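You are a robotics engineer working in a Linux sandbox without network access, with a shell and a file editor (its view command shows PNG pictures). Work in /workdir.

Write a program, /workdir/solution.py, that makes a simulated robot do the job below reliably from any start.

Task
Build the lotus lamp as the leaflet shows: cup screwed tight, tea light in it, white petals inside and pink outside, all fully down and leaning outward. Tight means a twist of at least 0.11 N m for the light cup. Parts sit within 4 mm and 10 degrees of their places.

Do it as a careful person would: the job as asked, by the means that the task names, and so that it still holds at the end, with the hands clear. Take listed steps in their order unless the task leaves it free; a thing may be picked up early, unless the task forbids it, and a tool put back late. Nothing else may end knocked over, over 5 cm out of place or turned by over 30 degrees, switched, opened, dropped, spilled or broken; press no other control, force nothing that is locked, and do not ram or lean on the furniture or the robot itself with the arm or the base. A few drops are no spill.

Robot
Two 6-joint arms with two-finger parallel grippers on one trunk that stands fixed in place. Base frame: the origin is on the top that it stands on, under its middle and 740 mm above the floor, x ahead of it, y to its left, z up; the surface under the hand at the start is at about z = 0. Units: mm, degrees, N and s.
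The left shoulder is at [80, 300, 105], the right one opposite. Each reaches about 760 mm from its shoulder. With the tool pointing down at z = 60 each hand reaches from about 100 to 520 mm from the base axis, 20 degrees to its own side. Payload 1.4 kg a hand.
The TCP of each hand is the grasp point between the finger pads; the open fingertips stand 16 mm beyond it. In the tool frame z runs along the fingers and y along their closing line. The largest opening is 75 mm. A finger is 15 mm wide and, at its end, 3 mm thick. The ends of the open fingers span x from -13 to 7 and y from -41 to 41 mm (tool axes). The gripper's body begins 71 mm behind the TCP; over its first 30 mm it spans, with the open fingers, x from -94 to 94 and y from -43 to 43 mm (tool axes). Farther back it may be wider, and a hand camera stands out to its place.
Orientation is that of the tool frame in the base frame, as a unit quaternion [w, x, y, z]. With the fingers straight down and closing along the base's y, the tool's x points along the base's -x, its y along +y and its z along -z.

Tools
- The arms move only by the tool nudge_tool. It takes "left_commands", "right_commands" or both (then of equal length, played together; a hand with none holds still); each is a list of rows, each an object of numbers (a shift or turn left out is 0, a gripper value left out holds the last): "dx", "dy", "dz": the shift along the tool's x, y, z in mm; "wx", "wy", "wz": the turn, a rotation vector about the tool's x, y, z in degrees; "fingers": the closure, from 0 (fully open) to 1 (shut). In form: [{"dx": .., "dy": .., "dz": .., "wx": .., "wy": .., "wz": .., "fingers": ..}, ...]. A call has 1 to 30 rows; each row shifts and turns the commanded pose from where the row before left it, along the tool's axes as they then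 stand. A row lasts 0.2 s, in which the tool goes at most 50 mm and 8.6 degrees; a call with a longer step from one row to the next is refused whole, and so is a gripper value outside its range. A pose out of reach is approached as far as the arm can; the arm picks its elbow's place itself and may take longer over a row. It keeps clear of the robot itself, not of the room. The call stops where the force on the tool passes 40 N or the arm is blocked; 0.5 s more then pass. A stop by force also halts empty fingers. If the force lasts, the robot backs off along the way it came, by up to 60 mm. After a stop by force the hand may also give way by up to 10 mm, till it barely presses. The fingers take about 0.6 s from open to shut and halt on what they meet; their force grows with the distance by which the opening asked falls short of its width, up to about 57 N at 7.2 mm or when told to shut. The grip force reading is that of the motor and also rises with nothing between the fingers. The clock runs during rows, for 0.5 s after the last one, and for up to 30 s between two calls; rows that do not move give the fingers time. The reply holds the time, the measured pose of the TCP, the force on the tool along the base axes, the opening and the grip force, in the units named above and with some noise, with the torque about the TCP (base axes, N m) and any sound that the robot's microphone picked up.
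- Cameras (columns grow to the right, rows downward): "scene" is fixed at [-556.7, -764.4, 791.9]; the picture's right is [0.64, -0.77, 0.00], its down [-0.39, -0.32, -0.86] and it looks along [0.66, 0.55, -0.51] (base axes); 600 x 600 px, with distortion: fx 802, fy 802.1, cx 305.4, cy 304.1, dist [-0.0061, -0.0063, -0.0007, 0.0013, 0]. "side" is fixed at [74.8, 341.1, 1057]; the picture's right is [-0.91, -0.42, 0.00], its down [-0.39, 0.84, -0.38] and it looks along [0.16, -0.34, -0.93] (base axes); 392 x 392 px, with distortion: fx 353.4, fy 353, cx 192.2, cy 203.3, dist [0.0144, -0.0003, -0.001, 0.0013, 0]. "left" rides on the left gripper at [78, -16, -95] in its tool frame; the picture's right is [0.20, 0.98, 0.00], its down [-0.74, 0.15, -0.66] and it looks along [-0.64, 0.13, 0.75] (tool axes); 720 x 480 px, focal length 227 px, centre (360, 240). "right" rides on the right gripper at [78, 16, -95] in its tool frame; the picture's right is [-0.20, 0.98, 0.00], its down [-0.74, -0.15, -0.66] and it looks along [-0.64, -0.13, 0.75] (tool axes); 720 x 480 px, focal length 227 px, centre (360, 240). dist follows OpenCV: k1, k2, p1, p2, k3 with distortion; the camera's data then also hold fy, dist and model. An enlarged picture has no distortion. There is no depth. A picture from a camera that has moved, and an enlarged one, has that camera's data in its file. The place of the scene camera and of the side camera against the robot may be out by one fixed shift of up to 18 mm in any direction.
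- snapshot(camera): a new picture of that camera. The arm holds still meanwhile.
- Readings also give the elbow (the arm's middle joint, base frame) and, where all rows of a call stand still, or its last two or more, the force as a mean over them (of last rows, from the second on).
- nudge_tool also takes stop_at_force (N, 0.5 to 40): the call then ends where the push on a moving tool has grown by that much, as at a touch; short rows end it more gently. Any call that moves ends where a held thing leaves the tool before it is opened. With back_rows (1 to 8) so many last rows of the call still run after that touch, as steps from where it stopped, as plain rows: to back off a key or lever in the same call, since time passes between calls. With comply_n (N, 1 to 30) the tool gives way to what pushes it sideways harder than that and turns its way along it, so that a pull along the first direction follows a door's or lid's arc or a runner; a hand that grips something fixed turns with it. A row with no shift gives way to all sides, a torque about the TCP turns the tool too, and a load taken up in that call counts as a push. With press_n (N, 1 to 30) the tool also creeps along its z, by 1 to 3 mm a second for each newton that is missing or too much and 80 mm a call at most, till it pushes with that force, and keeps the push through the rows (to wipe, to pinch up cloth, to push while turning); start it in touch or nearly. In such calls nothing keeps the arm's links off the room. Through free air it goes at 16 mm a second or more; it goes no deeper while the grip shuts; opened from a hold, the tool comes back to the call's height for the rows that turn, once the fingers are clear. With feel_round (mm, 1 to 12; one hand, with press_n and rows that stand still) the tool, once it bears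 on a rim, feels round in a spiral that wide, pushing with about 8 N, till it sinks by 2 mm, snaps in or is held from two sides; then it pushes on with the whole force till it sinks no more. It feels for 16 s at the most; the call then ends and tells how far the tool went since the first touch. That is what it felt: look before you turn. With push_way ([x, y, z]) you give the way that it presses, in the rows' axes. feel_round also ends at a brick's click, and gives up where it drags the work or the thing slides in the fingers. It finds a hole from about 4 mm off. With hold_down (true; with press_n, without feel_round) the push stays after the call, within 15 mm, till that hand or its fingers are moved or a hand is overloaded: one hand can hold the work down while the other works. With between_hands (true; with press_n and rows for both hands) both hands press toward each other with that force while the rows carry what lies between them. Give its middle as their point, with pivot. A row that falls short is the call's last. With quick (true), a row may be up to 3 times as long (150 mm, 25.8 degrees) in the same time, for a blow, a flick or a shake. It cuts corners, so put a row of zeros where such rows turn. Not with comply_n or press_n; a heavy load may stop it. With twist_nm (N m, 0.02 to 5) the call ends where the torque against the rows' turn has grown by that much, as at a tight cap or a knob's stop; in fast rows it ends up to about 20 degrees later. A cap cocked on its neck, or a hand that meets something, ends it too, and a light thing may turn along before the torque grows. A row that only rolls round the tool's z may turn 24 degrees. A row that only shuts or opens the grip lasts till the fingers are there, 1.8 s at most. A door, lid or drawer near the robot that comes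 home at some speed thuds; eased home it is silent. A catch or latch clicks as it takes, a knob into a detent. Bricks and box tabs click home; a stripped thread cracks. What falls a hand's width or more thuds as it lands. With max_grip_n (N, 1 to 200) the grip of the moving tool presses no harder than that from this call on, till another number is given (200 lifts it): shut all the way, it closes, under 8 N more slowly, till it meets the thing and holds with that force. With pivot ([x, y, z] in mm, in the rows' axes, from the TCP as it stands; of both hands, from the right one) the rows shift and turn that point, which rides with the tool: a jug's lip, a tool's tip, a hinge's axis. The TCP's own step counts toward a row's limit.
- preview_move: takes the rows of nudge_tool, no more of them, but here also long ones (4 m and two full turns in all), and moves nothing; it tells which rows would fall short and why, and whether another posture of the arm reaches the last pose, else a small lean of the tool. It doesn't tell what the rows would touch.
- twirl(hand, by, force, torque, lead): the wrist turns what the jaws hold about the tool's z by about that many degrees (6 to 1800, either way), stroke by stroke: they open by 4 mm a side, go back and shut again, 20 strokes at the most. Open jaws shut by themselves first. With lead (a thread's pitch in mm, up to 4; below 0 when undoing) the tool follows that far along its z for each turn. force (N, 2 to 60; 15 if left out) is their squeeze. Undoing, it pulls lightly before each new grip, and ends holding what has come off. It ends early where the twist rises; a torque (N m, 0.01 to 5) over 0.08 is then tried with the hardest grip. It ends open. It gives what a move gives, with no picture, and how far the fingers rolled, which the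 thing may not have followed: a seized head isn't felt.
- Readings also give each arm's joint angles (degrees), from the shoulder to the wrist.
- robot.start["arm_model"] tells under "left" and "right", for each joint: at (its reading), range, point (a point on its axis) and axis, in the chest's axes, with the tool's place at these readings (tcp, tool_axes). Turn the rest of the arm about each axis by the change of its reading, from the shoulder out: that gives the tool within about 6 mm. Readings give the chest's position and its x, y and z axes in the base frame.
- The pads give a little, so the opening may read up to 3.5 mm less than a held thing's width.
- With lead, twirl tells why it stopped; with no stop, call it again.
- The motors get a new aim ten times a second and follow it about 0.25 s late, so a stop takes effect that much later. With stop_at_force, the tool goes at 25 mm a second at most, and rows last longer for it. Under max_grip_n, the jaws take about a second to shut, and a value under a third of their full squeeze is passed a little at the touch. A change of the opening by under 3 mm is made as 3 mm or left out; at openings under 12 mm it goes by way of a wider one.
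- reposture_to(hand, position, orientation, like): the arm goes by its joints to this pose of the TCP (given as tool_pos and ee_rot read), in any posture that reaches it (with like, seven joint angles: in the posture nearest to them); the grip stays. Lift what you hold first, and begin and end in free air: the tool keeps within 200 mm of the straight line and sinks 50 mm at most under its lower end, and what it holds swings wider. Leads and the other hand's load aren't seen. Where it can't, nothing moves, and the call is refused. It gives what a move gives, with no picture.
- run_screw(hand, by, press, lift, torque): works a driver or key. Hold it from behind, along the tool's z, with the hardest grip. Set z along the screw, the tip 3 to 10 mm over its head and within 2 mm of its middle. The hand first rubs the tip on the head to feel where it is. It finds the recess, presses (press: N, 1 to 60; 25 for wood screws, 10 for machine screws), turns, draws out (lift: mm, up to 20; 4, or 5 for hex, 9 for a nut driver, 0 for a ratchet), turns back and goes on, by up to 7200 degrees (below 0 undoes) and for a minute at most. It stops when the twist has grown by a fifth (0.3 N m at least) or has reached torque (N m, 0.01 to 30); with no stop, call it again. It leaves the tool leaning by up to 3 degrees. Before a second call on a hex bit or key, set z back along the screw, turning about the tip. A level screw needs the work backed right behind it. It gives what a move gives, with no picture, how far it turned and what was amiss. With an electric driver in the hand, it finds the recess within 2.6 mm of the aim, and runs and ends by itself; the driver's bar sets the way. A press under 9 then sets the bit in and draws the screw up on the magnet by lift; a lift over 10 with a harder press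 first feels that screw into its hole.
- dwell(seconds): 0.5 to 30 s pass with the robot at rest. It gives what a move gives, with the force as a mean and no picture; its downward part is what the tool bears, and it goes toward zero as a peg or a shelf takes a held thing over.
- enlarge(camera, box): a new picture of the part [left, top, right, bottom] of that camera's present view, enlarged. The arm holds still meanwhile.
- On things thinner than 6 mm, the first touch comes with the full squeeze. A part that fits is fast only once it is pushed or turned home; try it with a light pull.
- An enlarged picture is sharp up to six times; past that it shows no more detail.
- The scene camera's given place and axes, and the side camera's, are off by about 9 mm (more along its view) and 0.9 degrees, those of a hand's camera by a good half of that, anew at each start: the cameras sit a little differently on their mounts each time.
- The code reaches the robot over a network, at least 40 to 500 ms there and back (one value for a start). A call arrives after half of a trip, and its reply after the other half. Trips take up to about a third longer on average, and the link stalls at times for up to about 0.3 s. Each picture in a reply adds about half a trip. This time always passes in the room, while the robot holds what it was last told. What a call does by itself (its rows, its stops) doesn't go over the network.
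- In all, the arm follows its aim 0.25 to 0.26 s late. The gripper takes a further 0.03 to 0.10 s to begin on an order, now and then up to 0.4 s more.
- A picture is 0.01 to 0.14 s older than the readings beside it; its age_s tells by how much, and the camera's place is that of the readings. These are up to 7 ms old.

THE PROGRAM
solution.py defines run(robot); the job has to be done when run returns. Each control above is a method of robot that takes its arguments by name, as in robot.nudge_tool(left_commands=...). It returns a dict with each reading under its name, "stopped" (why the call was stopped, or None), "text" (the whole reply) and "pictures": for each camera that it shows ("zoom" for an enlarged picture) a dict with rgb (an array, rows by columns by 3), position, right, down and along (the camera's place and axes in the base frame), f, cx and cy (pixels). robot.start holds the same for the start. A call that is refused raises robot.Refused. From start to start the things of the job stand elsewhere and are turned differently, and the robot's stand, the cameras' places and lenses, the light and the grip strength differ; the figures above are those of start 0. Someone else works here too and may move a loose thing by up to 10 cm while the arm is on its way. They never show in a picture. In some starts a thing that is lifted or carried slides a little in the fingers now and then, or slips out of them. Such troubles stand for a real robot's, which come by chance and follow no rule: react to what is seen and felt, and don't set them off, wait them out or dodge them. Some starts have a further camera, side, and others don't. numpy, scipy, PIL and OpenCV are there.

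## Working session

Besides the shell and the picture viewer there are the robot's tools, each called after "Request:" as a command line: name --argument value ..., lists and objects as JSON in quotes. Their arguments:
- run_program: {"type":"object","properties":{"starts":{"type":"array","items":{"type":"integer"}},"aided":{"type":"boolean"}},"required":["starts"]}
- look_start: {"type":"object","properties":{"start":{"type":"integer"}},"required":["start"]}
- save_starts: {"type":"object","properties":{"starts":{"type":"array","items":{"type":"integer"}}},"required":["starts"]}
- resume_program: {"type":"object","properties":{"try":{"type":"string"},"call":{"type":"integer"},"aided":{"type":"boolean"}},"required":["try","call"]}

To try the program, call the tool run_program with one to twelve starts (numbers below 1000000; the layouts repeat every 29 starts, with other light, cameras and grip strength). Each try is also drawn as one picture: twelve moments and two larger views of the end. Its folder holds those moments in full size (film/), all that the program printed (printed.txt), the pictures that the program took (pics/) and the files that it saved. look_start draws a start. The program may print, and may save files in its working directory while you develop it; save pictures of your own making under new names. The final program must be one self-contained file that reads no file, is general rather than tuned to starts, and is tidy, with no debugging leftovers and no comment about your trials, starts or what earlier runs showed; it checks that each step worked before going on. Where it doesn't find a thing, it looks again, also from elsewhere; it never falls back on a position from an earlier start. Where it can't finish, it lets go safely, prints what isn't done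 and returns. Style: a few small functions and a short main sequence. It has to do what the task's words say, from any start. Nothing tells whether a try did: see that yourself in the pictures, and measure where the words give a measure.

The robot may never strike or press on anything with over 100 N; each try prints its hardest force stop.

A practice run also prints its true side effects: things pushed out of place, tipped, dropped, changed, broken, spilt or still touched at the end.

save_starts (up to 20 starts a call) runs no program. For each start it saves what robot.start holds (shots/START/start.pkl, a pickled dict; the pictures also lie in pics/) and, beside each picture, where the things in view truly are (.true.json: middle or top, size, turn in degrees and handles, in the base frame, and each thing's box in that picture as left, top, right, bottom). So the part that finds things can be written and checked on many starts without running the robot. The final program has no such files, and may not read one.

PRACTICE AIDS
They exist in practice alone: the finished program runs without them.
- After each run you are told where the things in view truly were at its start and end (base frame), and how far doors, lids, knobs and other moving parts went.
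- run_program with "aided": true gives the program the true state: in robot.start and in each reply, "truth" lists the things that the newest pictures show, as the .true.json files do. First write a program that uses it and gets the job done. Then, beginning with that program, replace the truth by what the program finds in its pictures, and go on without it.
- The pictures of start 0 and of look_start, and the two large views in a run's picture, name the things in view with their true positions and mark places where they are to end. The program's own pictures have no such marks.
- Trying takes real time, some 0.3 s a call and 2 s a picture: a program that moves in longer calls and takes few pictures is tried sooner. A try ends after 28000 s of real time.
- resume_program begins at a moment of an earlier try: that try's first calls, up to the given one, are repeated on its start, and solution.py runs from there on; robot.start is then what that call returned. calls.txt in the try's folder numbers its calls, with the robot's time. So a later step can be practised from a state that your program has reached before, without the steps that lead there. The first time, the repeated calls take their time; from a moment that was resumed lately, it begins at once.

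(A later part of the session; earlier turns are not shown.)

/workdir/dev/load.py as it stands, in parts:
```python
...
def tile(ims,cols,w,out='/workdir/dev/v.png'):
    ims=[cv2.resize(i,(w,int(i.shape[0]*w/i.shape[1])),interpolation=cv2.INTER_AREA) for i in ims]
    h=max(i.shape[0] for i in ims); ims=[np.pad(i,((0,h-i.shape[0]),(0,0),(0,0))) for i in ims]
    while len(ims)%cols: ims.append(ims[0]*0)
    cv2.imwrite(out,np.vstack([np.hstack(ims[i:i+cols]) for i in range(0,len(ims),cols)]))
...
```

Request:
run_program --starts '[136,137,138,139,140,141,142,143,144,145,146,147]'

```text
start 136: the program ran to its end; ended at 1722 s after 795 calls; force stops 0; side effects: none; picture: runs/049_start136/film.png
truly, at the start (base frame, mm): lotus base middle [411.0, 10.0, 32.0], turned -96.0 degrees; lotus petal middle [333.0, 383.0, 4.0], turned 119.0 degrees; lotus petal middle [166.0, 289.0, 4.0], turned 85.0 degrees; lotus petal middle [186.0, 68.0, 4.0], turned -110.0 degrees; lotus petal middle [216.0, 389.0, 4.0], turned 126.0 degrees; lotus petal middle [567.0, 261.0, 4.0], turned -147.0 degrees; lotus petal middle [507.0, -160.0, 11.0], turned 110.0 degrees; lotus petal middle [186.0, -358.0, 11.0], turned -164.0 degrees; lotus petal middle [390.0, -367.0, 11.0], turned 84.0 degrees; lotus petal middle [224.0, -42.0, 11.0], turned 101.0 degrees; lotus petal middle [177.0, -190.0, 11.0], turned -101.0 degrees; battery tea light middle [252.0, 72.0, 23.0], turned 44.0 degrees; light cup middle [201.0, 173.0, 14.0], turned -126.0 degrees; petal rack middle [347.0, -225.0, 14.0], turned -90.0 degrees; petal rack middle [347.0, 225.0, 14.0], turned -90.0 degrees; tail feather middle [407.0, -457.0, 10.0], turned -2.0 degrees
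truly, at the end (base frame, mm): lotus base middle [411.0, 9.0, 32.0], turned -98.0 degrees; lotus petal middle [427.0, -75.0, 62.0], turned -170.0 degrees; lotus petal middle [348.0, 69.0, 62.0], turned 46.0 degrees; lotus petal middle [449.0, 87.0, 62.0], turned -26.0 degrees; lotus petal middle [335.0, -31.0, 62.0], turned 118.0 degrees; lotus petal middle [496.0, -2.0, 62.0], turned -98.0 degrees; lotus petal middle [362.0, 16.0, 79.0], turned 82.0 degrees; lotus petal middle [390.0, -35.0, 79.0], turned 154.0 degrees; lotus petal middle [446.0, -24.0, 79.0], turned -134.0 degrees; lotus petal middle [454.0, 33.0, 79.0], turned -62.0 degrees; lotus petal middle [402.0, 57.0, 79.0], turned 10.0 degrees; battery tea light middle [411.0, 9.0, 92.0], turned 163.0 degrees; light cup middle [411.0, 9.0, 67.0], turned 79.0 degrees; tail feather middle [262.0, -458.0, 10.0], turned 0.0 degrees; tail feather middle [335.0, -457.0, 10.0], turned 1.0 degrees; tail feather middle [407.0, -457.0, 10.0], turned -2.0 degrees
Trouble: the cup slipped out of the fingers
The lamp is built.

start 137: the program ran to its end; ended at 1970 s after 956 calls; force stops 0; side effects: none; picture: runs/049_start137/film.png
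truly, at the start (base frame, mm): lotus base middle [392.0, 200.0, 32.0], turned -90.0 degrees; lotus petal middle [321.0, 581.0, 4.0], turned 109.0 degrees; lotus petal middle [168.0, 369.0, 4.0], turned 53.0 degrees; lotus petal middle [177.0, 486.0, 4.0], turned -139.0 degrees; lotus petal middle [614.0, 483.0, 4.0], turned -83.0 degrees; lotus petal middle [487.0, 350.0, 4.0], turned -103.0 degrees; lotus petal middle [111.0, 128.0, 11.0], turned 97.0 degrees; lotus petal middle [289.0, -152.0, 11.0], turned 92.0 degrees; lotus petal middle [548.0, -129.0, 4.0], turned -155.0 degrees; lotus petal middle [161.0, 241.0, 11.0], turned 77.0 degrees; lotus petal middle [202.0, -13.0, 11.0], turned -12.0 degrees; battery tea light middle [206.0, 159.0, 23.0], turned 180.0 degrees; light cup middle [497.0, 24.0, 14.0], turned 125.0 degrees; tail feather middle [407.0, -257.0, 10.0], turned -2.0 degrees; tail feather middle [335.0, -257.0, 10.0], turned 1.0 degrees; tail feather middle [482.0, -257.0, 10.0], turned 2.0 degrees
truly, at the end (base frame, mm): lotus base middle [393.0, 200.0, 32.0], turned -91.0 degrees; lotus petal middle [419.0, 118.0, 62.0], turned -163.0 degrees; lotus petal middle [421.0, 282.0, 62.0], turned -19.0 degrees; lotus petal middle [322.0, 151.0, 62.0], turned 125.0 degrees; lotus petal middle [324.0, 252.0, 62.0], turned 53.0 degrees; lotus petal middle [479.0, 199.0, 62.0], turned -91.0 degrees; lotus petal middle [344.0, 201.0, 79.0], turned 89.0 degrees; lotus petal middle [432.0, 171.0, 79.0], turned -127.0 degrees; lotus petal middle [433.0, 228.0, 79.0], turned -55.0 degrees; lotus petal middle [378.0, 247.0, 79.0], turned 17.0 degrees; lotus petal middle [377.0, 154.0, 79.0], turned 161.0 degrees; battery tea light middle [393.0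, 200.0, 92.0], turned -38.0 degrees; light cup middle [393.0, 200.0, 67.0], turned 2.0 degrees; empty peacock plaque middle [364.0, -520.0, 20.0], turned -90.0 degrees; petal rack middle [347.0, 425.0, 14.0], turned -90.0 degrees; plaque jig middle [364.0, -520.0, 9.0], turned -90.0 degrees
Trouble: the pink petal slipped out of the fingers
Trouble: the pink petal is not seen in the hand
Trouble: the pink petal slipped out of the fingers
The lamp is built.

start 138: the program ran to its end; ended at 2932 s after 1435 calls; force stops 0; side effects: none; picture: runs/049_start138/film.png
truly, at the start (base frame, mm): lotus base middle [403.0, -9.0, 32.0], turned -84.0 degrees; lotus petal middle [335.0, 378.0, 4.0], turned -114.0 degrees; lotus petal middle [308.0, 225.0, 48.0], turned -90.0 degrees; lotus petal middle [489.0, 184.0, 4.0], turned 10.0 degrees; lotus petal middle [548.0, 325.0, 4.0], turned -120.0 degrees; lotus petal middle [198.0, 293.0, 4.0], turned -99.0 degrees; lotus petal middle [142.0, 122.0, 11.0], turned 40.0 degrees; lotus petal middle [483.0, -222.0, 11.0], turned -3.0 degrees; lotus petal middle [84.0, -127.0, 11.0], turned -75.0 degrees; lotus petal middle [363.0, -380.0, 13.0], turned -75.0 degrees; lotus petal middle [307.0, -395.0, 13.0], turned 109.0 degrees; battery tea light middle [212.0, -3.0, 23.0], turned -30.0 degrees; light cup middle [137.0, -20.0, 14.0], turned -141.0 degrees; petal rack middle [338.0, -244.0, 14.0], turned -96.0 degrees; petal rack middle [347.0, 225.0, 14.0], turned -90.0 degrees; tail feather middle [407.0, -457.0, 10.0], turned -2.0 degrees
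truly, at the end (base frame, mm): lotus base middle [404.0, -8.0, 32.0], turned -86.0 degrees; lotus petal middle [335.0, 378.0, 4.0], turned -114.0 degrees; lotus petal middle [308.0, 225.0, 48.0], turned -90.0 degrees; lotus petal middle [489.0, 184.0, 4.0], turned 10.0 degrees; lotus petal middle [548.0, 325.0, 4.0], turned -120.0 degrees; lotus petal middle [198.0, 293.0, 4.0], turned -99.0 degrees; lotus petal middle [441.0, 23.0, 79.0], turned -50.0 degrees; lotus petal middle [445.0, -35.0, 79.0], turned -122.0 degrees; lotus petal middle [391.0, -55.0, 79.0], turned 166.0 degrees; lotus petal middle [386.0, 37.0, 79.0], turned 22.0 degrees; lotus petal middle [294.0, -381.0, 21.0], turned 86.0 degrees; battery tea light middle [404.0, -9.0, 92.0], turned -61.0 degrees; light cup middle [404.0, -8.0, 67.0], turned 144.0 degrees; tail feather middle [260.0, -459.0, 10.0], turned 3.0 degrees; tail feather middle [335.0, -457.0, 10.0], turned 1.0 degrees; tail feather middle [407.0, -457.0, 10.0], turned -2.0 degrees
Trouble: the white petal is not where it was
Trouble: no white petal can be picked up
Trouble: no white petal can be picked up
Trouble: no white petal can be picked up
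Trouble: no white petal can be picked up
Trouble: no white petal can be picked up
Trouble: no white petal can be picked up
Trouble: the white petal is not where it was
Trouble: no white petal can be picked up
Trouble: no loose white petal is to be seen
Trouble: no white petal can be picked up
Trouble: no white petal can be picked up
Trouble: no white petal can be picked up
Trouble: no white petal can be picked up
Trouble: no white petal can be picked up
Trouble: no white petal can be picked up
Not done: white petal, pink petal, pink petal, pink petal, pink petal, pink petal

start 139: the program ran to its end; ended at 1346 s after 690 calls; force stops 0; side effects: none; picture: runs/049_start139/film.png
truly, at the start (base frame, mm): lotus base middle [395.0, 210.0, 32.0], turned -94.0 degrees; lotus petal middle [493.0, 390.0, 4.0], turned -171.0 degrees; lotus petal middle [258.0, 315.0, 21.0], turned -2.0 degrees; lotus petal middle [495.0, 535.0, 4.0], turned 117.0 degrees; lotus petal middle [388.0, 607.0, 4.0], turned -46.0 degrees; lotus petal middle [176.0, -192.0, 11.0], turned 29.0 degrees; lotus petal middle [463.0, -92.0, 11.0], turned -178.0 degrees; lotus petal middle [500.0, 34.0, 4.0], turned -68.0 degrees; lotus petal middle [413.0, 17.0, 53.0], turned -90.0 degrees; lotus petal middle [187.0, -55.0, 11.0], turned -131.0 degrees; battery tea light middle [208.0, 218.0, 23.0], turned -57.0 degrees; light cup middle [250.0, 147.0, 14.0], turned 159.0 degrees; tail feather middle [407.0, -257.0, 10.0], turned -2.0 degrees; tail feather middle [335.0, -257.0, 10.0], turned 1.0 degrees; tail feather middle [482.0, -257.0, 10.0], turned 2.0 degrees; petal rack middle [347.0, 425.0, 14.0], turned -90.0 degrees
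truly, at the end (base frame, mm): lotus base middle [396.0, 211.0, 32.0], turned -96.0 degrees; lotus petal middle [413.0, 126.0, 62.0], turned -168.0 degrees; lotus petal middle [333.0, 269.0, 62.0], turned 48.0 degrees; lotus petal middle [481.0, 201.0, 62.0], turned -96.0 degrees; lotus petal middle [431.0, 289.0, 62.0], turned -24.0 degrees; lotus petal middle [321.0, 169.0, 62.0], turned 120.0 degrees; lotus petal middle [438.0, 235.0, 79.0], turned -60.0 degrees; lotus petal middle [386.0, 259.0, 79.0], turned 12.0 degrees; lotus petal middle [376.0, 166.0, 79.0], turned 156.0 degrees; lotus petal middle [432.0, 178.0, 79.0], turned -132.0 degrees; lotus petal middle [347.0, 217.0, 79.0], turned 84.0 degrees; battery tea light middle [396.0, 210.0, 92.0], turned 17.0 degrees; light cup middle [396.0, 211.0, 67.0], turned -148.0 degrees; empty peacock plaque middle [364.0, -520.0, 20.0], turned -90.0 degrees; petal rack middle [347.0, 425.0, 14.0], turned -90.0 degrees; plaque jig middle [364.0, -520.0, 9.0], turned -90.0 degrees
The lamp is built.

start 140: the program ran to its end; ended at 1557 s after 704 calls; force stops 0; side effects: none; picture: runs/049_start140/film.png
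truly, at the start (base frame, mm): lotus base middle [384.0, -96.0, 32.0], turned -93.0 degrees; lotus petal middle [314.0, 310.0, 4.0], turned -60.0 degrees; lotus petal middle [130.0, 164.0, 4.0], turned 42.0 degrees; lotus petal middle [111.0, -55.0, 4.0], turned 87.0 degrees; lotus petal middle [520.0, 249.0, 4.0], turned 56.0 degrees; lotus petal middle [499.0, 135.0, 4.0], turned -63.0 degrees; lotus petal middle [523.0, -125.0, 11.0], turned -174.0 degrees; lotus petal middle [171.0, -277.0, 11.0], turned 118.0 degrees; lotus petal middle [402.0, -474.0, 4.0], turned -88.0 degrees; lotus petal middle [507.0, -266.0, 11.0], turned -168.0 degrees; lotus petal middle [151.0, -154.0, 11.0], turned 27.0 degrees; battery tea light middle [237.0, -76.0, 23.0], turned -118.0 degrees; light cup middle [176.0, 56.0, 14.0], turned 14.0 degrees; petal rack middle [359.0, -340.0, 14.0], turned -90.0 degrees; petal rack middle [336.0, 136.0, 14.0], turned -90.0 degrees; tail feather middle [407.0, -557.0, 10.0], turned -2.0 degrees
truly, at the end (base frame, mm): lotus base middle [385.0, -97.0, 32.0], turned -98.0 degrees; lotus petal middle [470.0, -109.0, 62.0], turned -98.0 degrees; lotus petal middle [308.0, -137.0, 62.0], turned 118.0 degrees; lotus petal middle [423.0, -20.0, 62.0], turned -26.0 degrees; lotus petal middle [322.0, -38.0, 62.0], turned 46.0 degrees; lotus petal middle [400.0, -182.0, 62.0], turned -170.0 degrees; lotus petal middle [420.0, -132.0, 79.0], turned -134.0 degrees; lotus petal middle [364.0, -142.0, 79.0], turned 154.0 degrees; lotus petal middle [336.0, -91.0, 79.0], turned 82.0 degrees; lotus petal middle [376.0, -49.0, 79.0], turned 10.0 degrees; lotus petal middle [428.0, -75.0, 79.0], turned -62.0 degrees; battery tea light middle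 [384.0, -97.0, 92.0], turned -134.0 degrees; light cup middle [385.0, -97.0, 67.0], turned -176.0 degrees; tail feather middle [262.0, -558.0, 10.0], turned 0.0 degrees; tail feather middle [335.0, -557.0, 10.0], turned 1.0 degrees; long minute hand middle [179.0, 588.0, 5.0], turned -84.0 degrees
The lamp is built.

start 141: the program ran to its end; ended at 1311 s after 690 calls; force stops 0; side effects: none; picture: runs/049_start141/film.png
truly, at the start (base frame, mm): lotus base middle [380.0, 107.0, 32.0], turned -98.0 degrees; lotus petal middle [527.0, 372.0, 4.0], turned -74.0 degrees; lotus petal middle [206.0, 139.0, 4.0], turned -95.0 degrees; lotus petal middle [308.0, 249.0, 48.0], turned -90.0 degrees; lotus petal middle [197.0, 418.0, 4.0], turned -99.0 degrees; lotus petal middle [473.0, 491.0, 4.0], turned -13.0 degrees; lotus petal middle [487.0, -178.0, 4.0], turned -8.0 degrees; lotus petal middle [107.0, -40.0, 11.0], turned 139.0 degrees; lotus petal middle [392.0, -251.0, 11.0], turned 71.0 degrees; lotus petal middle [139.0, -174.0, 11.0], turned -140.0 degrees; lotus petal middle [220.0, -174.0, 11.0], turned 37.0 degrees; battery tea light middle [500.0, -72.0, 23.0], turned 139.0 degrees; light cup middle [148.0, 225.0, 14.0], turned -80.0 degrees; petal rack middle [347.0, 325.0, 14.0], turned -90.0 degrees; tail feather middle [407.0, -357.0, 10.0], turned -2.0 degrees; tail feather middle [335.0, -357.0, 10.0], turned 1.0 degrees
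truly, at the end (base frame, mm): lotus base middle [380.0, 107.0, 32.0], turned -98.0 degrees; lotus petal middle [394.0, 22.0, 62.0], turned -170.0 degrees; lotus petal middle [303.0, 67.0, 62.0], turned 118.0 degrees; lotus petal middle [465.0, 94.0, 62.0], turned -98.0 degrees; lotus petal middle [418.0, 184.0, 62.0], turned -26.0 degrees; lotus petal middle [318.0, 167.0, 62.0], turned 46.0 degrees; lotus petal middle [423.0, 129.0, 79.0], turned -62.0 degrees; lotus petal middle [359.0, 63.0, 79.0], turned 154.0 degrees; lotus petal middle [332.0, 114.0, 79.0], turned 82.0 degrees; lotus petal middle [372.0, 155.0, 79.0], turned 10.0 degrees; lotus petal middle [415.0, 72.0, 79.0], turned -134.0 degrees; battery tea light middle [380.0, 107.0, 92.0], turned 168.0 degrees; light cup middle [380.0, 107.0, 67.0], turned -20.0 degrees; tail feather middle [262.0, -358.0, 10.0], turned 0.0 degrees; tail feather middle [335.0, -357.0, 10.0], turned 1.0 degrees; empty peacock plaque middle [364.0, -620.0, 20.0], turned -90.0 degrees
The lamp is built.

start 142: the program ran to its end; ended at 1854 s after 994 calls; force stops 0; side effects: none; picture: runs/049_start142/film.png
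truly, at the start (base frame, mm): lotus base middle [404.0, -82.0, 32.0], turned -87.0 degrees; lotus petal middle [285.0, 291.0, 4.0], turned 84.0 degrees; lotus petal middle [124.0, 181.0, 4.0], turned 91.0 degrees; lotus petal middle [149.0, -135.0, 4.0], turned -9.0 degrees; lotus petal middle [483.0, 220.0, 4.0], turned 128.0 degrees; lotus petal middle [487.0, 55.0, 4.0], turned -104.0 degrees; lotus petal middle [254.0, -190.0, 11.0], turned 152.0 degrees; lotus petal middle [189.0, -308.0, 11.0], turned 85.0 degrees; lotus petal middle [364.0, -468.0, 11.0], turned -97.0 degrees; lotus petal middle [513.0, -291.0, 11.0], turned 20.0 degrees; lotus petal middle [250.0, -470.0, 11.0], turned 152.0 degrees; battery tea light middle [269.0, -92.0, 23.0], turned 16.0 degrees; light cup middle [170.0, 78.0, 14.0], turned -105.0 degrees; petal rack middle [347.0, -325.0, 14.0], turned -90.0 degrees; petal rack middle [347.0, 125.0, 14.0], turned -90.0 degrees; tail feather middle [407.0, -557.0, 10.0], turned -2.0 degrees
truly, at the end (base frame, mm): lotus base middle [404.0, -82.0, 32.0], turned -87.0 degrees; lotus petal middle [434.0, -162.0, 62.0], turned -159.0 degrees; lotus petal middle [337.0, -135.0, 62.0], turned 129.0 degrees; lotus petal middle [490.0, -78.0, 62.0], turned -87.0 degrees; lotus petal middle [332.0, -35.0, 62.0], turned 57.0 degrees; lotus petal middle [426.0, 1.0, 62.0], turned -15.0 degrees; lotus petal middle [355.0, -85.0, 79.0], turned 93.0 degrees; lotus petal middle [442.0, -51.0, 79.0], turned -51.0 degrees; lotus petal middle [392.0, -129.0, 79.0], turned 165.0 degrees; lotus petal middle [386.0, -36.0, 79.0], turned 21.0 degrees; lotus petal middle [445.0, -108.0, 79.0], turned -123.0 degrees; battery tea light middle [404.0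, -82.0, 92.0], turned -152.0 degrees; light cup middle [404.0, -82.0, 67.0], turned -138.0 degrees; tail feather middle [262.0, -558.0, 10.0], turned 0.0 degrees; tail feather middle [335.0, -557.0, 10.0], turned 1.0 degrees; petal rack middle [347.0, -325.0, 14.0], turned -90.0 degrees
Trouble: a white petal is not in its seat
Trouble: the base cannot be measured
Trouble: the white petal is not where it was
Trouble: a white petal is not in its seat
The lamp is built.

start 143: the program ran to its end; ended at 1684 s after 712 calls; force stops 0; side effects: none; picture: runs/049_start143/film.png
truly, at the start (base frame, mm): lotus base middle [392.0, 0.0, 32.0], turned -90.0 degrees; lotus petal middle [198.0, 2.0, 4.0], turned 110.0 degrees; lotus petal middle [231.0, 149.0, 19.0], turned -94.0 degrees; lotus petal middle [132.0, 195.0, 4.0], turned -4.0 degrees; lotus petal middle [482.0, 177.0, 4.0], turned 49.0 degrees; lotus petal middle [277.0, 341.0, 20.0], turned 150.0 degrees; lotus petal middle [125.0, 98.0, 11.0], turned 86.0 degrees; lotus petal middle [183.0, -361.0, 11.0], turned 95.0 degrees; lotus petal middle [214.0, -238.0, 11.0], turned 7.0 degrees; lotus petal middle [512.0, -173.0, 11.0], turned 176.0 degrees; lotus petal middle [502.0, -320.0, 11.0], turned -7.0 degrees; battery tea light middle [164.0, -205.0, 23.0], turned -100.0 degrees; light cup middle [212.0, -84.0, 14.0], turned 82.0 degrees; petal rack middle [347.0, -225.0, 14.0], turned -90.0 degrees; petal rack middle [347.0, 225.0, 14.0], turned -90.0 degrees; tail feather middle [407.0, -457.0, 10.0], turned -2.0 degrees
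truly, at the end (base frame, mm): lotus base middle [395.0, -1.0, 32.0], turned -92.0 degrees; lotus petal middle [327.0, 53.0, 62.0], turned 52.0 degrees; lotus petal middle [425.0, 80.0, 62.0], turned -20.0 degrees; lotus petal middle [323.0, -48.0, 62.0], turned 124.0 degrees; lotus petal middle [481.0, -4.0, 62.0], turned -92.0 degrees; lotus petal middle [419.0, -83.0, 62.0], turned -164.0 degrees; lotus petal middle [382.0, 47.0, 79.0], turned 16.0 degrees; lotus petal middle [436.0, 26.0, 79.0], turned -56.0 degrees; lotus petal middle [433.0, -31.0, 79.0], turned -128.0 degrees; lotus petal middle [346.0, 1.0, 79.0], turned 88.0 degrees; lotus petal middle [378.0, -47.0, 79.0], turned 160.0 degrees; battery tea light middle [395.0, 0.0, 92.0], turned -66.0 degrees; light cup middle [395.0, -1.0, 67.0], turned 73.0 degrees; tail feather middle [262.0, -458.0, 10.0], turned 0.0 degrees; tail feather middle [335.0, -457.0, 10.0], turned 1.0 degrees; tail feather middle [407.0, -457.0, 10.0], turned -2.0 degrees
Trouble: the fingers missed the pink petal
The lamp is built.

start 144: the program ran to its end; ended at 1768 s after 931 calls; force stops 0; side effects: none; picture: runs/049_start144/film.png
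truly, at the start (base frame, mm): lotus base middle [391.0, 19.0, 32.0], turned 1.0 degrees; lotus petal middle [412.0, 451.0, 4.0], turned -44.0 degrees; lotus petal middle [261.0, 253.0, 24.0], turned -60.0 degrees; lotus petal middle [176.0, 115.0, 4.0], turned -84.0 degrees; lotus petal middle [486.0, 159.0, 4.0], turned 90.0 degrees; lotus petal middle [529.0, 272.0, 4.0], turned -71.0 degrees; lotus petal middle [501.0, -136.0, 11.0], turned 112.0 degrees; lotus petal middle [216.0, -244.0, 4.0], turned 138.0 degrees; lotus petal middle [236.0, -345.0, 11.0], turned -121.0 degrees; lotus petal middle [226.0, -124.0, 11.0], turned -174.0 degrees; lotus petal middle [499.0, -209.0, 11.0], turned 176.0 degrees; battery tea light middle [225.0, 24.0, 23.0], turned -14.0 degrees; light cup middle [144.0, -184.0, 14.0], turned -57.0 degrees; petal rack middle [347.0, -225.0, 14.0], turned -90.0 degrees; petal rack middle [340.0, 231.0, 14.0], turned -90.0 degrees; tail feather middle [407.0, -457.0, 10.0], turned -2.0 degrees
truly, at the end (base frame, mm): lotus base middle [392.0, 21.0, 32.0], turned -1.0 degrees; lotus petal middle [341.0, -48.0, 62.0], turned 143.0 degrees; lotus petal middle [394.0, 107.0, 62.0], turned -1.0 degrees; lotus petal middle [474.0, 47.0, 62.0], turned -73.0 degrees; lotus petal middle [311.0, 49.0, 62.0], turned 71.0 degrees; lotus petal middle [442.0, -49.0, 62.0], turned -145.0 degrees; lotus petal middle [363.0, 60.0, 79.0], turned 35.0 degrees; lotus petal middle [346.0, 6.0, 79.0], turned 107.0 degrees; lotus petal middle [438.0, 5.0, 79.0], turned -109.0 degrees; lotus petal middle [391.0, -28.0, 79.0], turned 179.0 degrees; lotus petal middle [421.0, 60.0, 79.0], turned -37.0 degrees; battery tea light middle [392.0, 20.0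, 92.0], turned 12.0 degrees; light cup middle [392.0, 21.0, 67.0], turned 89.0 degrees; tail feather middle [262.0, -458.0, 10.0], turned 0.0 degrees; tail feather middle [335.0, -457.0, 10.0], turned 1.0 degrees; tail feather middle [407.0, -457.0, 10.0], turned -2.0 degrees
Trouble: the pink petal slipped out of the fingers
Trouble: the fingers missed the pink petal
Trouble: the fingers missed the pink petal
Trouble: the fingers met something on their way to the pink petal
The lamp is built.

start 145: the program ran to its end; ended at 1467 s after 690 calls; force stops 0; side effects: none; picture: runs/049_start145/film.png
truly, at the start (base frame, mm): lotus base middle [387.0, 7.0, 32.0], turned 94.0 degrees; lotus petal middle [273.0, 288.0, 24.0], turned -112.0 degrees; lotus petal middle [301.0, 412.0, 4.0], turned 36.0 degrees; lotus petal middle [165.0, -50.0, 4.0], turned -142.0 degrees; lotus petal middle [499.0, 151.0, 4.0], turned 177.0 degrees; lotus petal middle [349.0, 134.0, 23.0], turned -2.0 degrees; lotus petal middle [531.0, -272.0, 4.0], turned -66.0 degrees; lotus petal middle [104.0, -152.0, 11.0], turned 57.0 degrees; lotus petal middle [401.0, -358.0, 11.0], turned -80.0 degrees; lotus petal middle [206.0, -285.0, 4.0], turned 92.0 degrees; lotus petal middle [206.0, -148.0, 11.0], turned -162.0 degrees; battery tea light middle [248.0, 9.0, 23.0], turned -107.0 degrees; light cup middle [195.0, 187.0, 14.0], turned -120.0 degrees; petal rack middle [347.0, 225.0, 14.0], turned -90.0 degrees; petal rack middle [347.0, -225.0, 14.0], turned -90.0 degrees; tail feather middle [407.0, -457.0, 10.0], turned -2.0 degrees
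truly, at the end (base frame, mm): lotus base middle [387.0, 6.0, 32.0], turned 94.0 degrees; lotus petal middle [355.0, 86.0, 62.0], turned 22.0 degrees; lotus petal middle [460.0, -40.0, 62.0], turned -122.0 degrees; lotus petal middle [366.0, -78.0, 62.0], turned 166.0 degrees; lotus petal middle [301.0, 0.0, 62.0], turned 94.0 degrees; lotus petal middle [452.0, 61.0, 62.0], turned -50.0 degrees; lotus petal middle [398.0, 53.0, 79.0], turned -14.0 degrees; lotus petal middle [405.0, -39.0, 79.0], turned -158.0 degrees; lotus petal middle [345.0, 31.0, 79.0], turned 58.0 degrees; lotus petal middle [349.0, -25.0, 79.0], turned 130.0 degrees; lotus petal middle [435.0, 9.0, 80.0], turned -86.0 degrees; battery tea light middle [387.0, 5.0, 92.0], turned 32.0 degrees; light cup middle [387.0, 6.0, 67.0], turned -131.0 degrees; tail feather middle [262.0, -458.0, 10.0], turned 0.0 degrees; tail feather middle [335.0, -457.0, 10.0], turned 1.0 degrees; tail feather middle [407.0, -457.0, 10.0], turned -2.0 degrees
The lamp is built.

start 146: the program ran to its end; ended at 1403 s after 708 calls; force stops 0; side effects: none; picture: runs/049_start146/film.png
truly, at the start (base frame, mm): lotus base middle [408.0, 181.0, 32.0], turned -87.0 degrees; lotus petal middle [149.0, 207.0, 4.0], turned 42.0 degrees; lotus petal middle [332.0, 644.0, 4.0], turned -17.0 degrees; lotus petal middle [139.0, 443.0, 4.0], turned 124.0 degrees; lotus petal middle [502.0, 342.0, 4.0], turned -128.0 degrees; lotus petal middle [164.0, 323.0, 4.0], turned -31.0 degrees; lotus petal middle [485.0, -154.0, 4.0], turned 169.0 degrees; lotus petal middle [150.0, 37.0, 11.0], turned 71.0 degrees; lotus petal middle [195.0, -51.0, 11.0], turned -92.0 degrees; lotus petal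 middle [497.0, -25.0, 11.0], turned 157.0 degrees; lotus petal middle [156.0, -134.0, 11.0], turned -94.0 degrees; battery tea light middle [249.0, 147.0, 23.0], turned -146.0 degrees; light cup middle [252.0, 250.0, 14.0], turned -90.0 degrees; tail feather middle [407.0, -257.0, 10.0], turned -2.0 degrees; tail feather middle [335.0, -257.0, 10.0], turned 1.0 degrees; tail feather middle [482.0, -257.0, 10.0], turned 2.0 degrees
truly, at the end (base frame, mm): lotus base middle [408.0, 180.0, 32.0], turned -87.0 degrees; lotus petal middle [494.0, 184.0, 62.0], turned -87.0 degrees; lotus petal middle [438.0, 100.0, 62.0], turned -159.0 degrees; lotus petal middle [340.0, 127.0, 62.0], turned 129.0 degrees; lotus petal middle [430.0, 264.0, 62.0], turned -15.0 degrees; lotus petal middle [337.0, 228.0, 62.0], turned 57.0 degrees; lotus petal middle [446.0, 210.0, 80.0], turned -51.0 degrees; lotus petal middle [395.0, 133.0, 79.0], turned 165.0 degrees; lotus petal middle [449.0, 154.0, 79.0], turned -123.0 degrees; lotus petal middle [359.0, 178.0, 79.0], turned 93.0 degrees; lotus petal middle [391.0, 226.0, 79.0], turned 21.0 degrees; battery tea light middle [408.0, 181.0, 92.0], turned -90.0 degrees; light cup middle [408.0, 180.0, 67.0], turned 12.0 degrees; empty peacock plaque middle [364.0, -520.0, 20.0], turned -90.0 degrees; plaque jig middle [364.0, -520.0, 9.0], turned -90.0 degrees; petal rack middle [366.0, 401.0, 14.0], turned -87.0 degrees
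The lamp is built.

start 147: the program ran to its end; ended at 1324 s after 714 calls; force stops 0; side effects: none; picture: runs/049_start147/film.png
truly, at the start (base frame, mm): lotus base middle [429.0, 104.0, 32.0], turned -88.0 degrees; lotus petal middle [303.0, 463.0, 17.0], turned -170.0 degrees; lotus petal middle [161.0, 311.0, 4.0], turned 38.0 degrees; lotus petal middle [441.0, 268.0, 22.0], turned 108.0 degrees; lotus petal middle [561.0, 413.0, 4.0], turned -175.0 degrees; lotus petal middle [164.0, 179.0, 4.0], turned 128.0 degrees; lotus petal middle [183.0, 92.0, 11.0], turned -84.0 degrees; lotus petal middle [495.0, -92.0, 4.0], turned -90.0 degrees; lotus petal middle [229.0, -107.0, 20.0], turned -93.0 degrees; lotus petal middle [223.0, -213.0, 11.0], turned 31.0 degrees; lotus petal middle [181.0, -52.0, 11.0], turned 24.0 degrees; battery tea light middle [276.0, 52.0, 23.0], turned -148.0 degrees; light cup middle [280.0, 183.0, 14.0], turned -96.0 degrees; petal rack middle [347.0, 325.0, 14.0], turned -90.0 degrees; tail feather middle [407.0, -357.0, 10.0], turned -2.0 degrees; tail feather middle [335.0, -357.0, 10.0], turned 1.0 degrees
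truly, at the end (base frame, mm): lotus base middle [429.0, 103.0, 32.0], turned -88.0 degrees; lotus petal middle [515.0, 107.0, 62.0], turned -88.0 degrees; lotus petal middle [452.0, 186.0, 62.0], turned -16.0 degrees; lotus petal middle [357.0, 151.0, 62.0], turned 56.0 degrees; lotus petal middle [361.0, 51.0, 62.0], turned 128.0 degrees; lotus petal middle [459.0, 23.0, 62.0], turned -160.0 degrees; lotus petal middle [470.0, 77.0, 79.0], turned -124.0 degrees; lotus petal middle [380.0, 102.0, 79.0], turned 92.0 degrees; lotus petal middle [467.0, 133.0, 80.0], turned -52.0 degrees; lotus petal middle [413.0, 150.0, 79.0], turned 20.0 degrees; lotus petal middle [416.0, 56.0, 79.0], turned 164.0 degrees; battery tea light middle [429.0, 103.0, 92.0], turned -137.0 degrees; light cup middle [429.0, 103.0, 67.0], turned 96.0 degrees; tail feather middle [262.0, -358.0, 10.0], turned 0.0 degrees; empty peacock plaque middle [364.0, -620.0, 20.0], turned -90.0 degrees; tail feather middle [335.0, -357.0, 10.0], turned 1.0 degrees
Trouble: a pink petal is not in its seat
The lamp is built.
```

View /workdir/runs/049_start138/film.png

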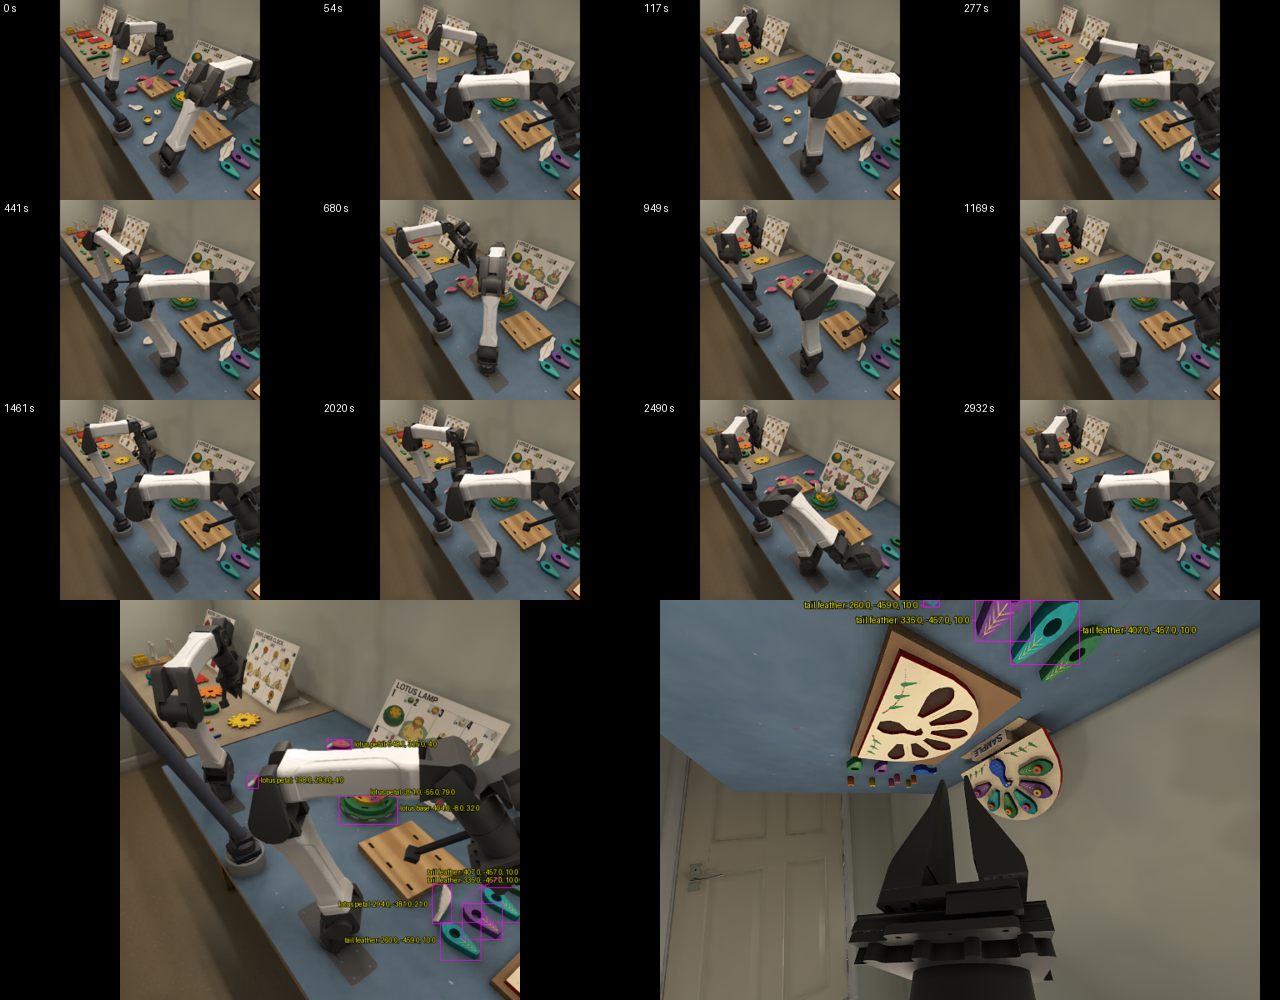

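```bash
cd /workdir/runs/049_start138; ls pics | wc -l; ls pics | sed -n '1,12p'; head -c 1500 calls.txt; cat pics/$(ls pics | grep json | sed -n 20p); df -h /workdir | tail -1
```

```text
1160
000_left.json
000_left.png
000_right.json
000_right.png
000_scene.json
000_scene.png
000_side.json
000_side.png
003_left.json
003_left.png
006_zoom.json
006_zoom.png
1 2.3 s nudge_tool
2 4.7 s nudge_tool
3 4.9 s snapshot
4 6.7 s nudge_tool
5 6.9 s enlarge
6 12.2 s nudge_tool
7 12.5 s enlarge
8 16.7 s nudge_tool
9 20.3 s nudge_tool
10 20.5 s enlarge
11 24.0 s nudge_tool
12 24.2 s enlarge
13 28.0 s nudge_tool
14 28.2 s enlarge
15 33.1 s nudge_tool
16 33.4 s enlarge
17 36.9 s nudge_tool
18 37.1 s enlarge
19 39.0 s nudge_tool
20 39.2 s enlarge
21 41.4 s nudge_tool
22 41.6 s enlarge
23 46.9 s nudge_tool
24 50.5 s nudge_tool
25 50.8 s enlarge
26 54.5 s nudge_tool
27 54.8 s enlarge
28 58.3 s nudge_tool
29 58.5 s enlarge
30 64.8 s nudge_tool
31 65.1 s enlarge
32 67.2 s nudge_tool
33 67.4 s enlarge
34 69.3 s nudge_tool
35 69.5 s enlarge
36 76.1 s nudge_tool
37 79.5 s nudge_tool
38 79.7 s enlarge
39 83.4 s nudge_tool
40 84.7 s nudge_tool
41 87.4 s nudge_tool
42 87.6 s snapshot
43 89.1 s nudge_tool
44 89.3 s snapshot
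45 91.6 s nudge_tool
46 91.8 s snapshot
47 97.9 s nudge_tool
48 98.1 s snapshot
49 99.8 s nudge_tool
50 100.1 s snapshot
51 102.0 s nudge_tool
52 102.2 s snapshot
53 104.4 s nudge_tool
54 104.7 s snapshot
55 110.5 s nudge_tool
56 111.9 s nudge_tool
57 114.5 s nudge_tool
58 114.7 s snapshot
59 117.2 s nudge_tool
60 117.4 s snapshot
61 119.5 s nudge_tool
62 119.8 s snapshot
63 121.2 s nudge_tool
64 121.5 s snapshot
65 123.9 s nudge_tool
66 124.2 s snapshot
67 126.0 s nudge_tool
68 126.2 s snapshot
69 131.9 s nudge_tool
70 132.1 s snapshot
71 134.8 s nudge_tool
72 135.1 s enlarge
73 167.4 s nudge_tool
74 167.6 s enlarge
75 171.8 s nudge_to{"position": [302.9, -6.4, 284.9], "right": [0.3457, -0.9364, -0.0596], "down": [-0.9382, -0.3462, -0.0014], "along": [-0.0193, 0.0565, -0.9982], "f": 470.1, "cx": 274.1, "cy": 417.9, "age_s": 0.097}/dev/vda        252G  8.2G   73G  11% /
```

```bash
cd /workdir/dev; cat > near.py <<'E'
# pictures of an unlogged run that look at a point: near.py RUN x y z first last count
from load import *
import json,glob
run=sys.argv[1]; P=np.array(sys.argv[2:5],float); a,b,n=map(int,sys.argv[5:8]); L=[]
for f in sorted(glob.glob('/workdir/runs/'+run+'/pics/*_zoom.json'),key=lambda f:int(f.split('/')[-1].split('_')[0])):
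    k=int(f.split('/')[-1].split('_')[0]); d=json.load(open(f)); r=P-d['position']; z=r@d['along']
    if not a<=k<=b or z<0: continue
    u,v=d['f']*(r@d['right'])/z+d['cx'],d['f']*(r@d['down'])/z+d['cy']
    if abs(u-360)<200 and abs(v-240)<130: L.append((k,f))
print([k for k,_ in L]); ims=[]
for i in np.unique(np.linspace(0,len(L)-1,n).round().astype(int)):
    im=cv2.imread(L[i][1][:-4]+'png'); cv2.putText(im,str(L[i][0]),(5,40),0,1.3,(0,255,255),3); ims.append(im)
tile(ims,4,400)
E
python near.py 049_start138 310 -385 15 0 900 12
```

```text
[314, 328, 403, 414, 449, 451, 453, 455, 502, 504, 506, 508, 510, 512, 514, 516, 518, 520, 522, 524, 527, 529, 575, 577, 579, 582, 584, 586, 588, 590, 592, 594, 596, 598, 600, 602, 650, 652, 654, 656, 658, 660, 662, 664, 666, 668, 670, 672, 674, 676, 723, 725, 727, 729, 731, 733, 735, 737, 739, 741, 743, 745, 747, 749, 795, 797, 799, 802, 804, 806, 808, 810, 812, 814, 816, 818, 820, 822, 869, 871, 873, 875, 877, 879, 881, 883, 885, 887, 889, 891, 894, 896]
```

View /workdir/dev/v.png

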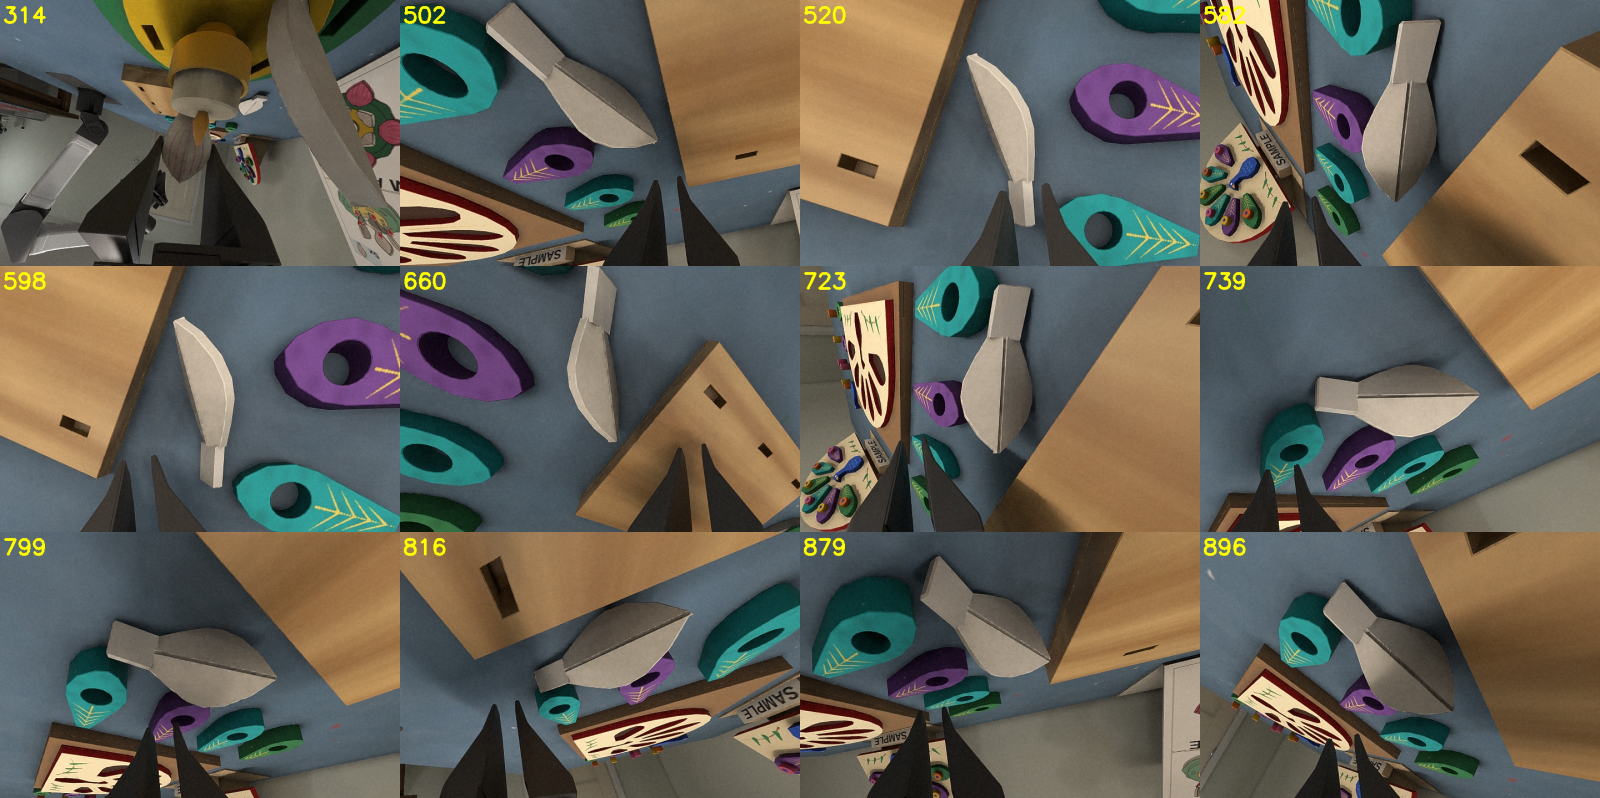

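```bash
cd /workdir/runs; for r in 047_*; do echo $r $(tac $r/notes.txt | grep -m11 shown | tac | sed 's/.*shown [a-z]* [a-z]* //; s/ \[.*//' ); done; tac 047_start124/notes.txt | grep -m11 shown | cut -c1-100; for s in 142 147; do grep -n snapshot 049_start$s/calls.txt | awk -F'[: ]' '{printf "%s ",$2}' | tail -c 330; echo; tail -1 049_start$s/calls.txt; done
```

```text
047_start124 0.69 0.99 0.94 0.8 0.74 0.94 0.88 0.78 0.92 0.87 0.89
047_start125 0.74 0.9 0.93 0.91 0.91 0.88 0.94 0.76 0.88 0.88 0.81
047_start126 0.74 0.96 0.95 0.83 0.88 0.94 0.9 0.87 0.99 0.9 0.92
047_start127 0.72 0.93 0.92 0.89 0.92 0.88 0.88 0.83 0.98 0.93 0.95
047_start128 0.75 0.97 0.96 0.95 0.97 0.93 0.89 0.95 0.99 0.97 0.94
047_start129 0.71 0.92 0.89 0.85 0.91 0.9 0.89 0.84 0.97 0.89 0.96
047_start130 0.68 0.92 0.99 0.93 0.86 0.88 0.94 0.97 0.9 0.8 0.84
047_start131 0.77 0.96 0.98 0.87 0.83 0.94 0.81 0.97 0.97 0.95 0.94
047_start132 0.76 0.94 0.94 0.9 0.89 0.96 0.86 0.89 0.98 0.96 0.97
047_start133 0.78 0.99 0.92 0.82 0.95 0.97 0.87 0.74 0.99 0.85 0.9
047_start134 0.74 0.97 0.94 0.97 0.91 0.94 0.87 0.99 0.98 0.98 0.86
047_start135 0.76 0.78 0.85 0.9 0.9 0.9 0.99 0.98 0.93 0.87 0.92
#867 t1733   shown pink petal 0.89 [0.91, 0.71, 0.97]
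#867 t1733   shown pink petal 0.87 [0.97, 0.69, 0.9]
#867 t1733   shown pink petal 0.92 [0.97, 0.94, 0.69]
#867 t1733   shown pink petal 0.78 [0.46, 0.94, 0.81]
#867 t1733   shown pink petal 0.88 [0.74, 0.89, 0.97]
#867 t1733   shown white petal 0.94 [0.91, 0.91, 0.94]
#867 t1733   shown white petal 0.74 [0.51, 0.83, 0.91]
#867 t1733   shown white petal 0.8 [0.91, 0.54, 0.91]
#867 t1733   shown white petal 0.94 [0.91, 0.91, 0.94]
#867 t1733   shown white petal 0.99 [0.97, 0.97, 0.97]
#867 t1733   shown tea light 0.69 [0.74, 0.61, 0.71]
3 43 45 47 49 51 53 55 59 61 63 65 67 69 71 792 794 796 798 800 805 810 812 814 830 832 834 836 838 840 842 846 848 850 852 854 857 859 887 889 891 893 895 897 899 903 905 907 909 911 913 915 923 928 951 953 955 957 959 961 964 968 970 972 974 976 978 980 
994 1853.5 s nudge_tool
3 43 45 47 49 52 54 56 60 62 64 66 68 70 73 663 665 667 669 671 673 675 679 681 683 685 687 689 691 705 
714 1324.3 s nudge_tool
```

```bash
cd /workdir; wc -l src/*.py solution.py; ls; ls dev | head -100
```

```text
   116 src/a_geometry.py
   156 src/b_parts.py
   161 src/c_arm.py
   183 src/d_view.py
    80 src/e_calibrate.py
   252 src/f_cell.py
    85 src/g_setup.py
   165 src/g_survey.py
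   148 src/h_grips.py
   108 src/i_hands.py
   284 src/j_lamp.py
    83 src/k_main.py
  1821 solution.py
  3642 total
dev
log.txt
pics
runs
shots
solution.py
src
start0
__pycache__
a.out
aid.py
b.out
basefit.pkl
basefit.py
cal0.py
calfit.py
calib_old.txt
ck
col.py
ds.py
ds045.pkl
ds045b.pkl
e1.py
e2.py
e3.py
e_fric.py
e_fric2.py
e_tight.py
ed.py
err10.pkl
err19.pkl
err4.pkl
fake.py
g46.npy
g55.npy
hooks.py
kin.py
lab.py
load.py
m0.png
m1.png
m2.png
m3.png
m4.png
mk.py
mksol.sh
mont.py
near.py
o1.txt
o2.txt
o3.txt
ov.py
petfit.py
plan.png
plan.py
rectify.py
rob.py
sag.pkl
sag.py
sag2.py
sag3.py
sharp.py
sharp2.py
sn.py
sol_v1.py
src_backup1
src_backup2
src_backup3
src_backup4
src_backup5
ss.py
study.py
study2.py
survey.py
survey.txt
survey_old.txt
sv.py
t1.py
t10.py
t11.py
t12.py
t13.py
t14.py
t15.py
t16.py
t17.out
t17.py
t18.py
t19.py
t2.py
t20.py
t21.py
t22.py
t23.py
t24.py
t25.py
t26.py
t27.py
t28.py
t29.py
t3.py
t30.py
t31.py
t32.py
t33.py
t34.py
t35.py
t36.py
```

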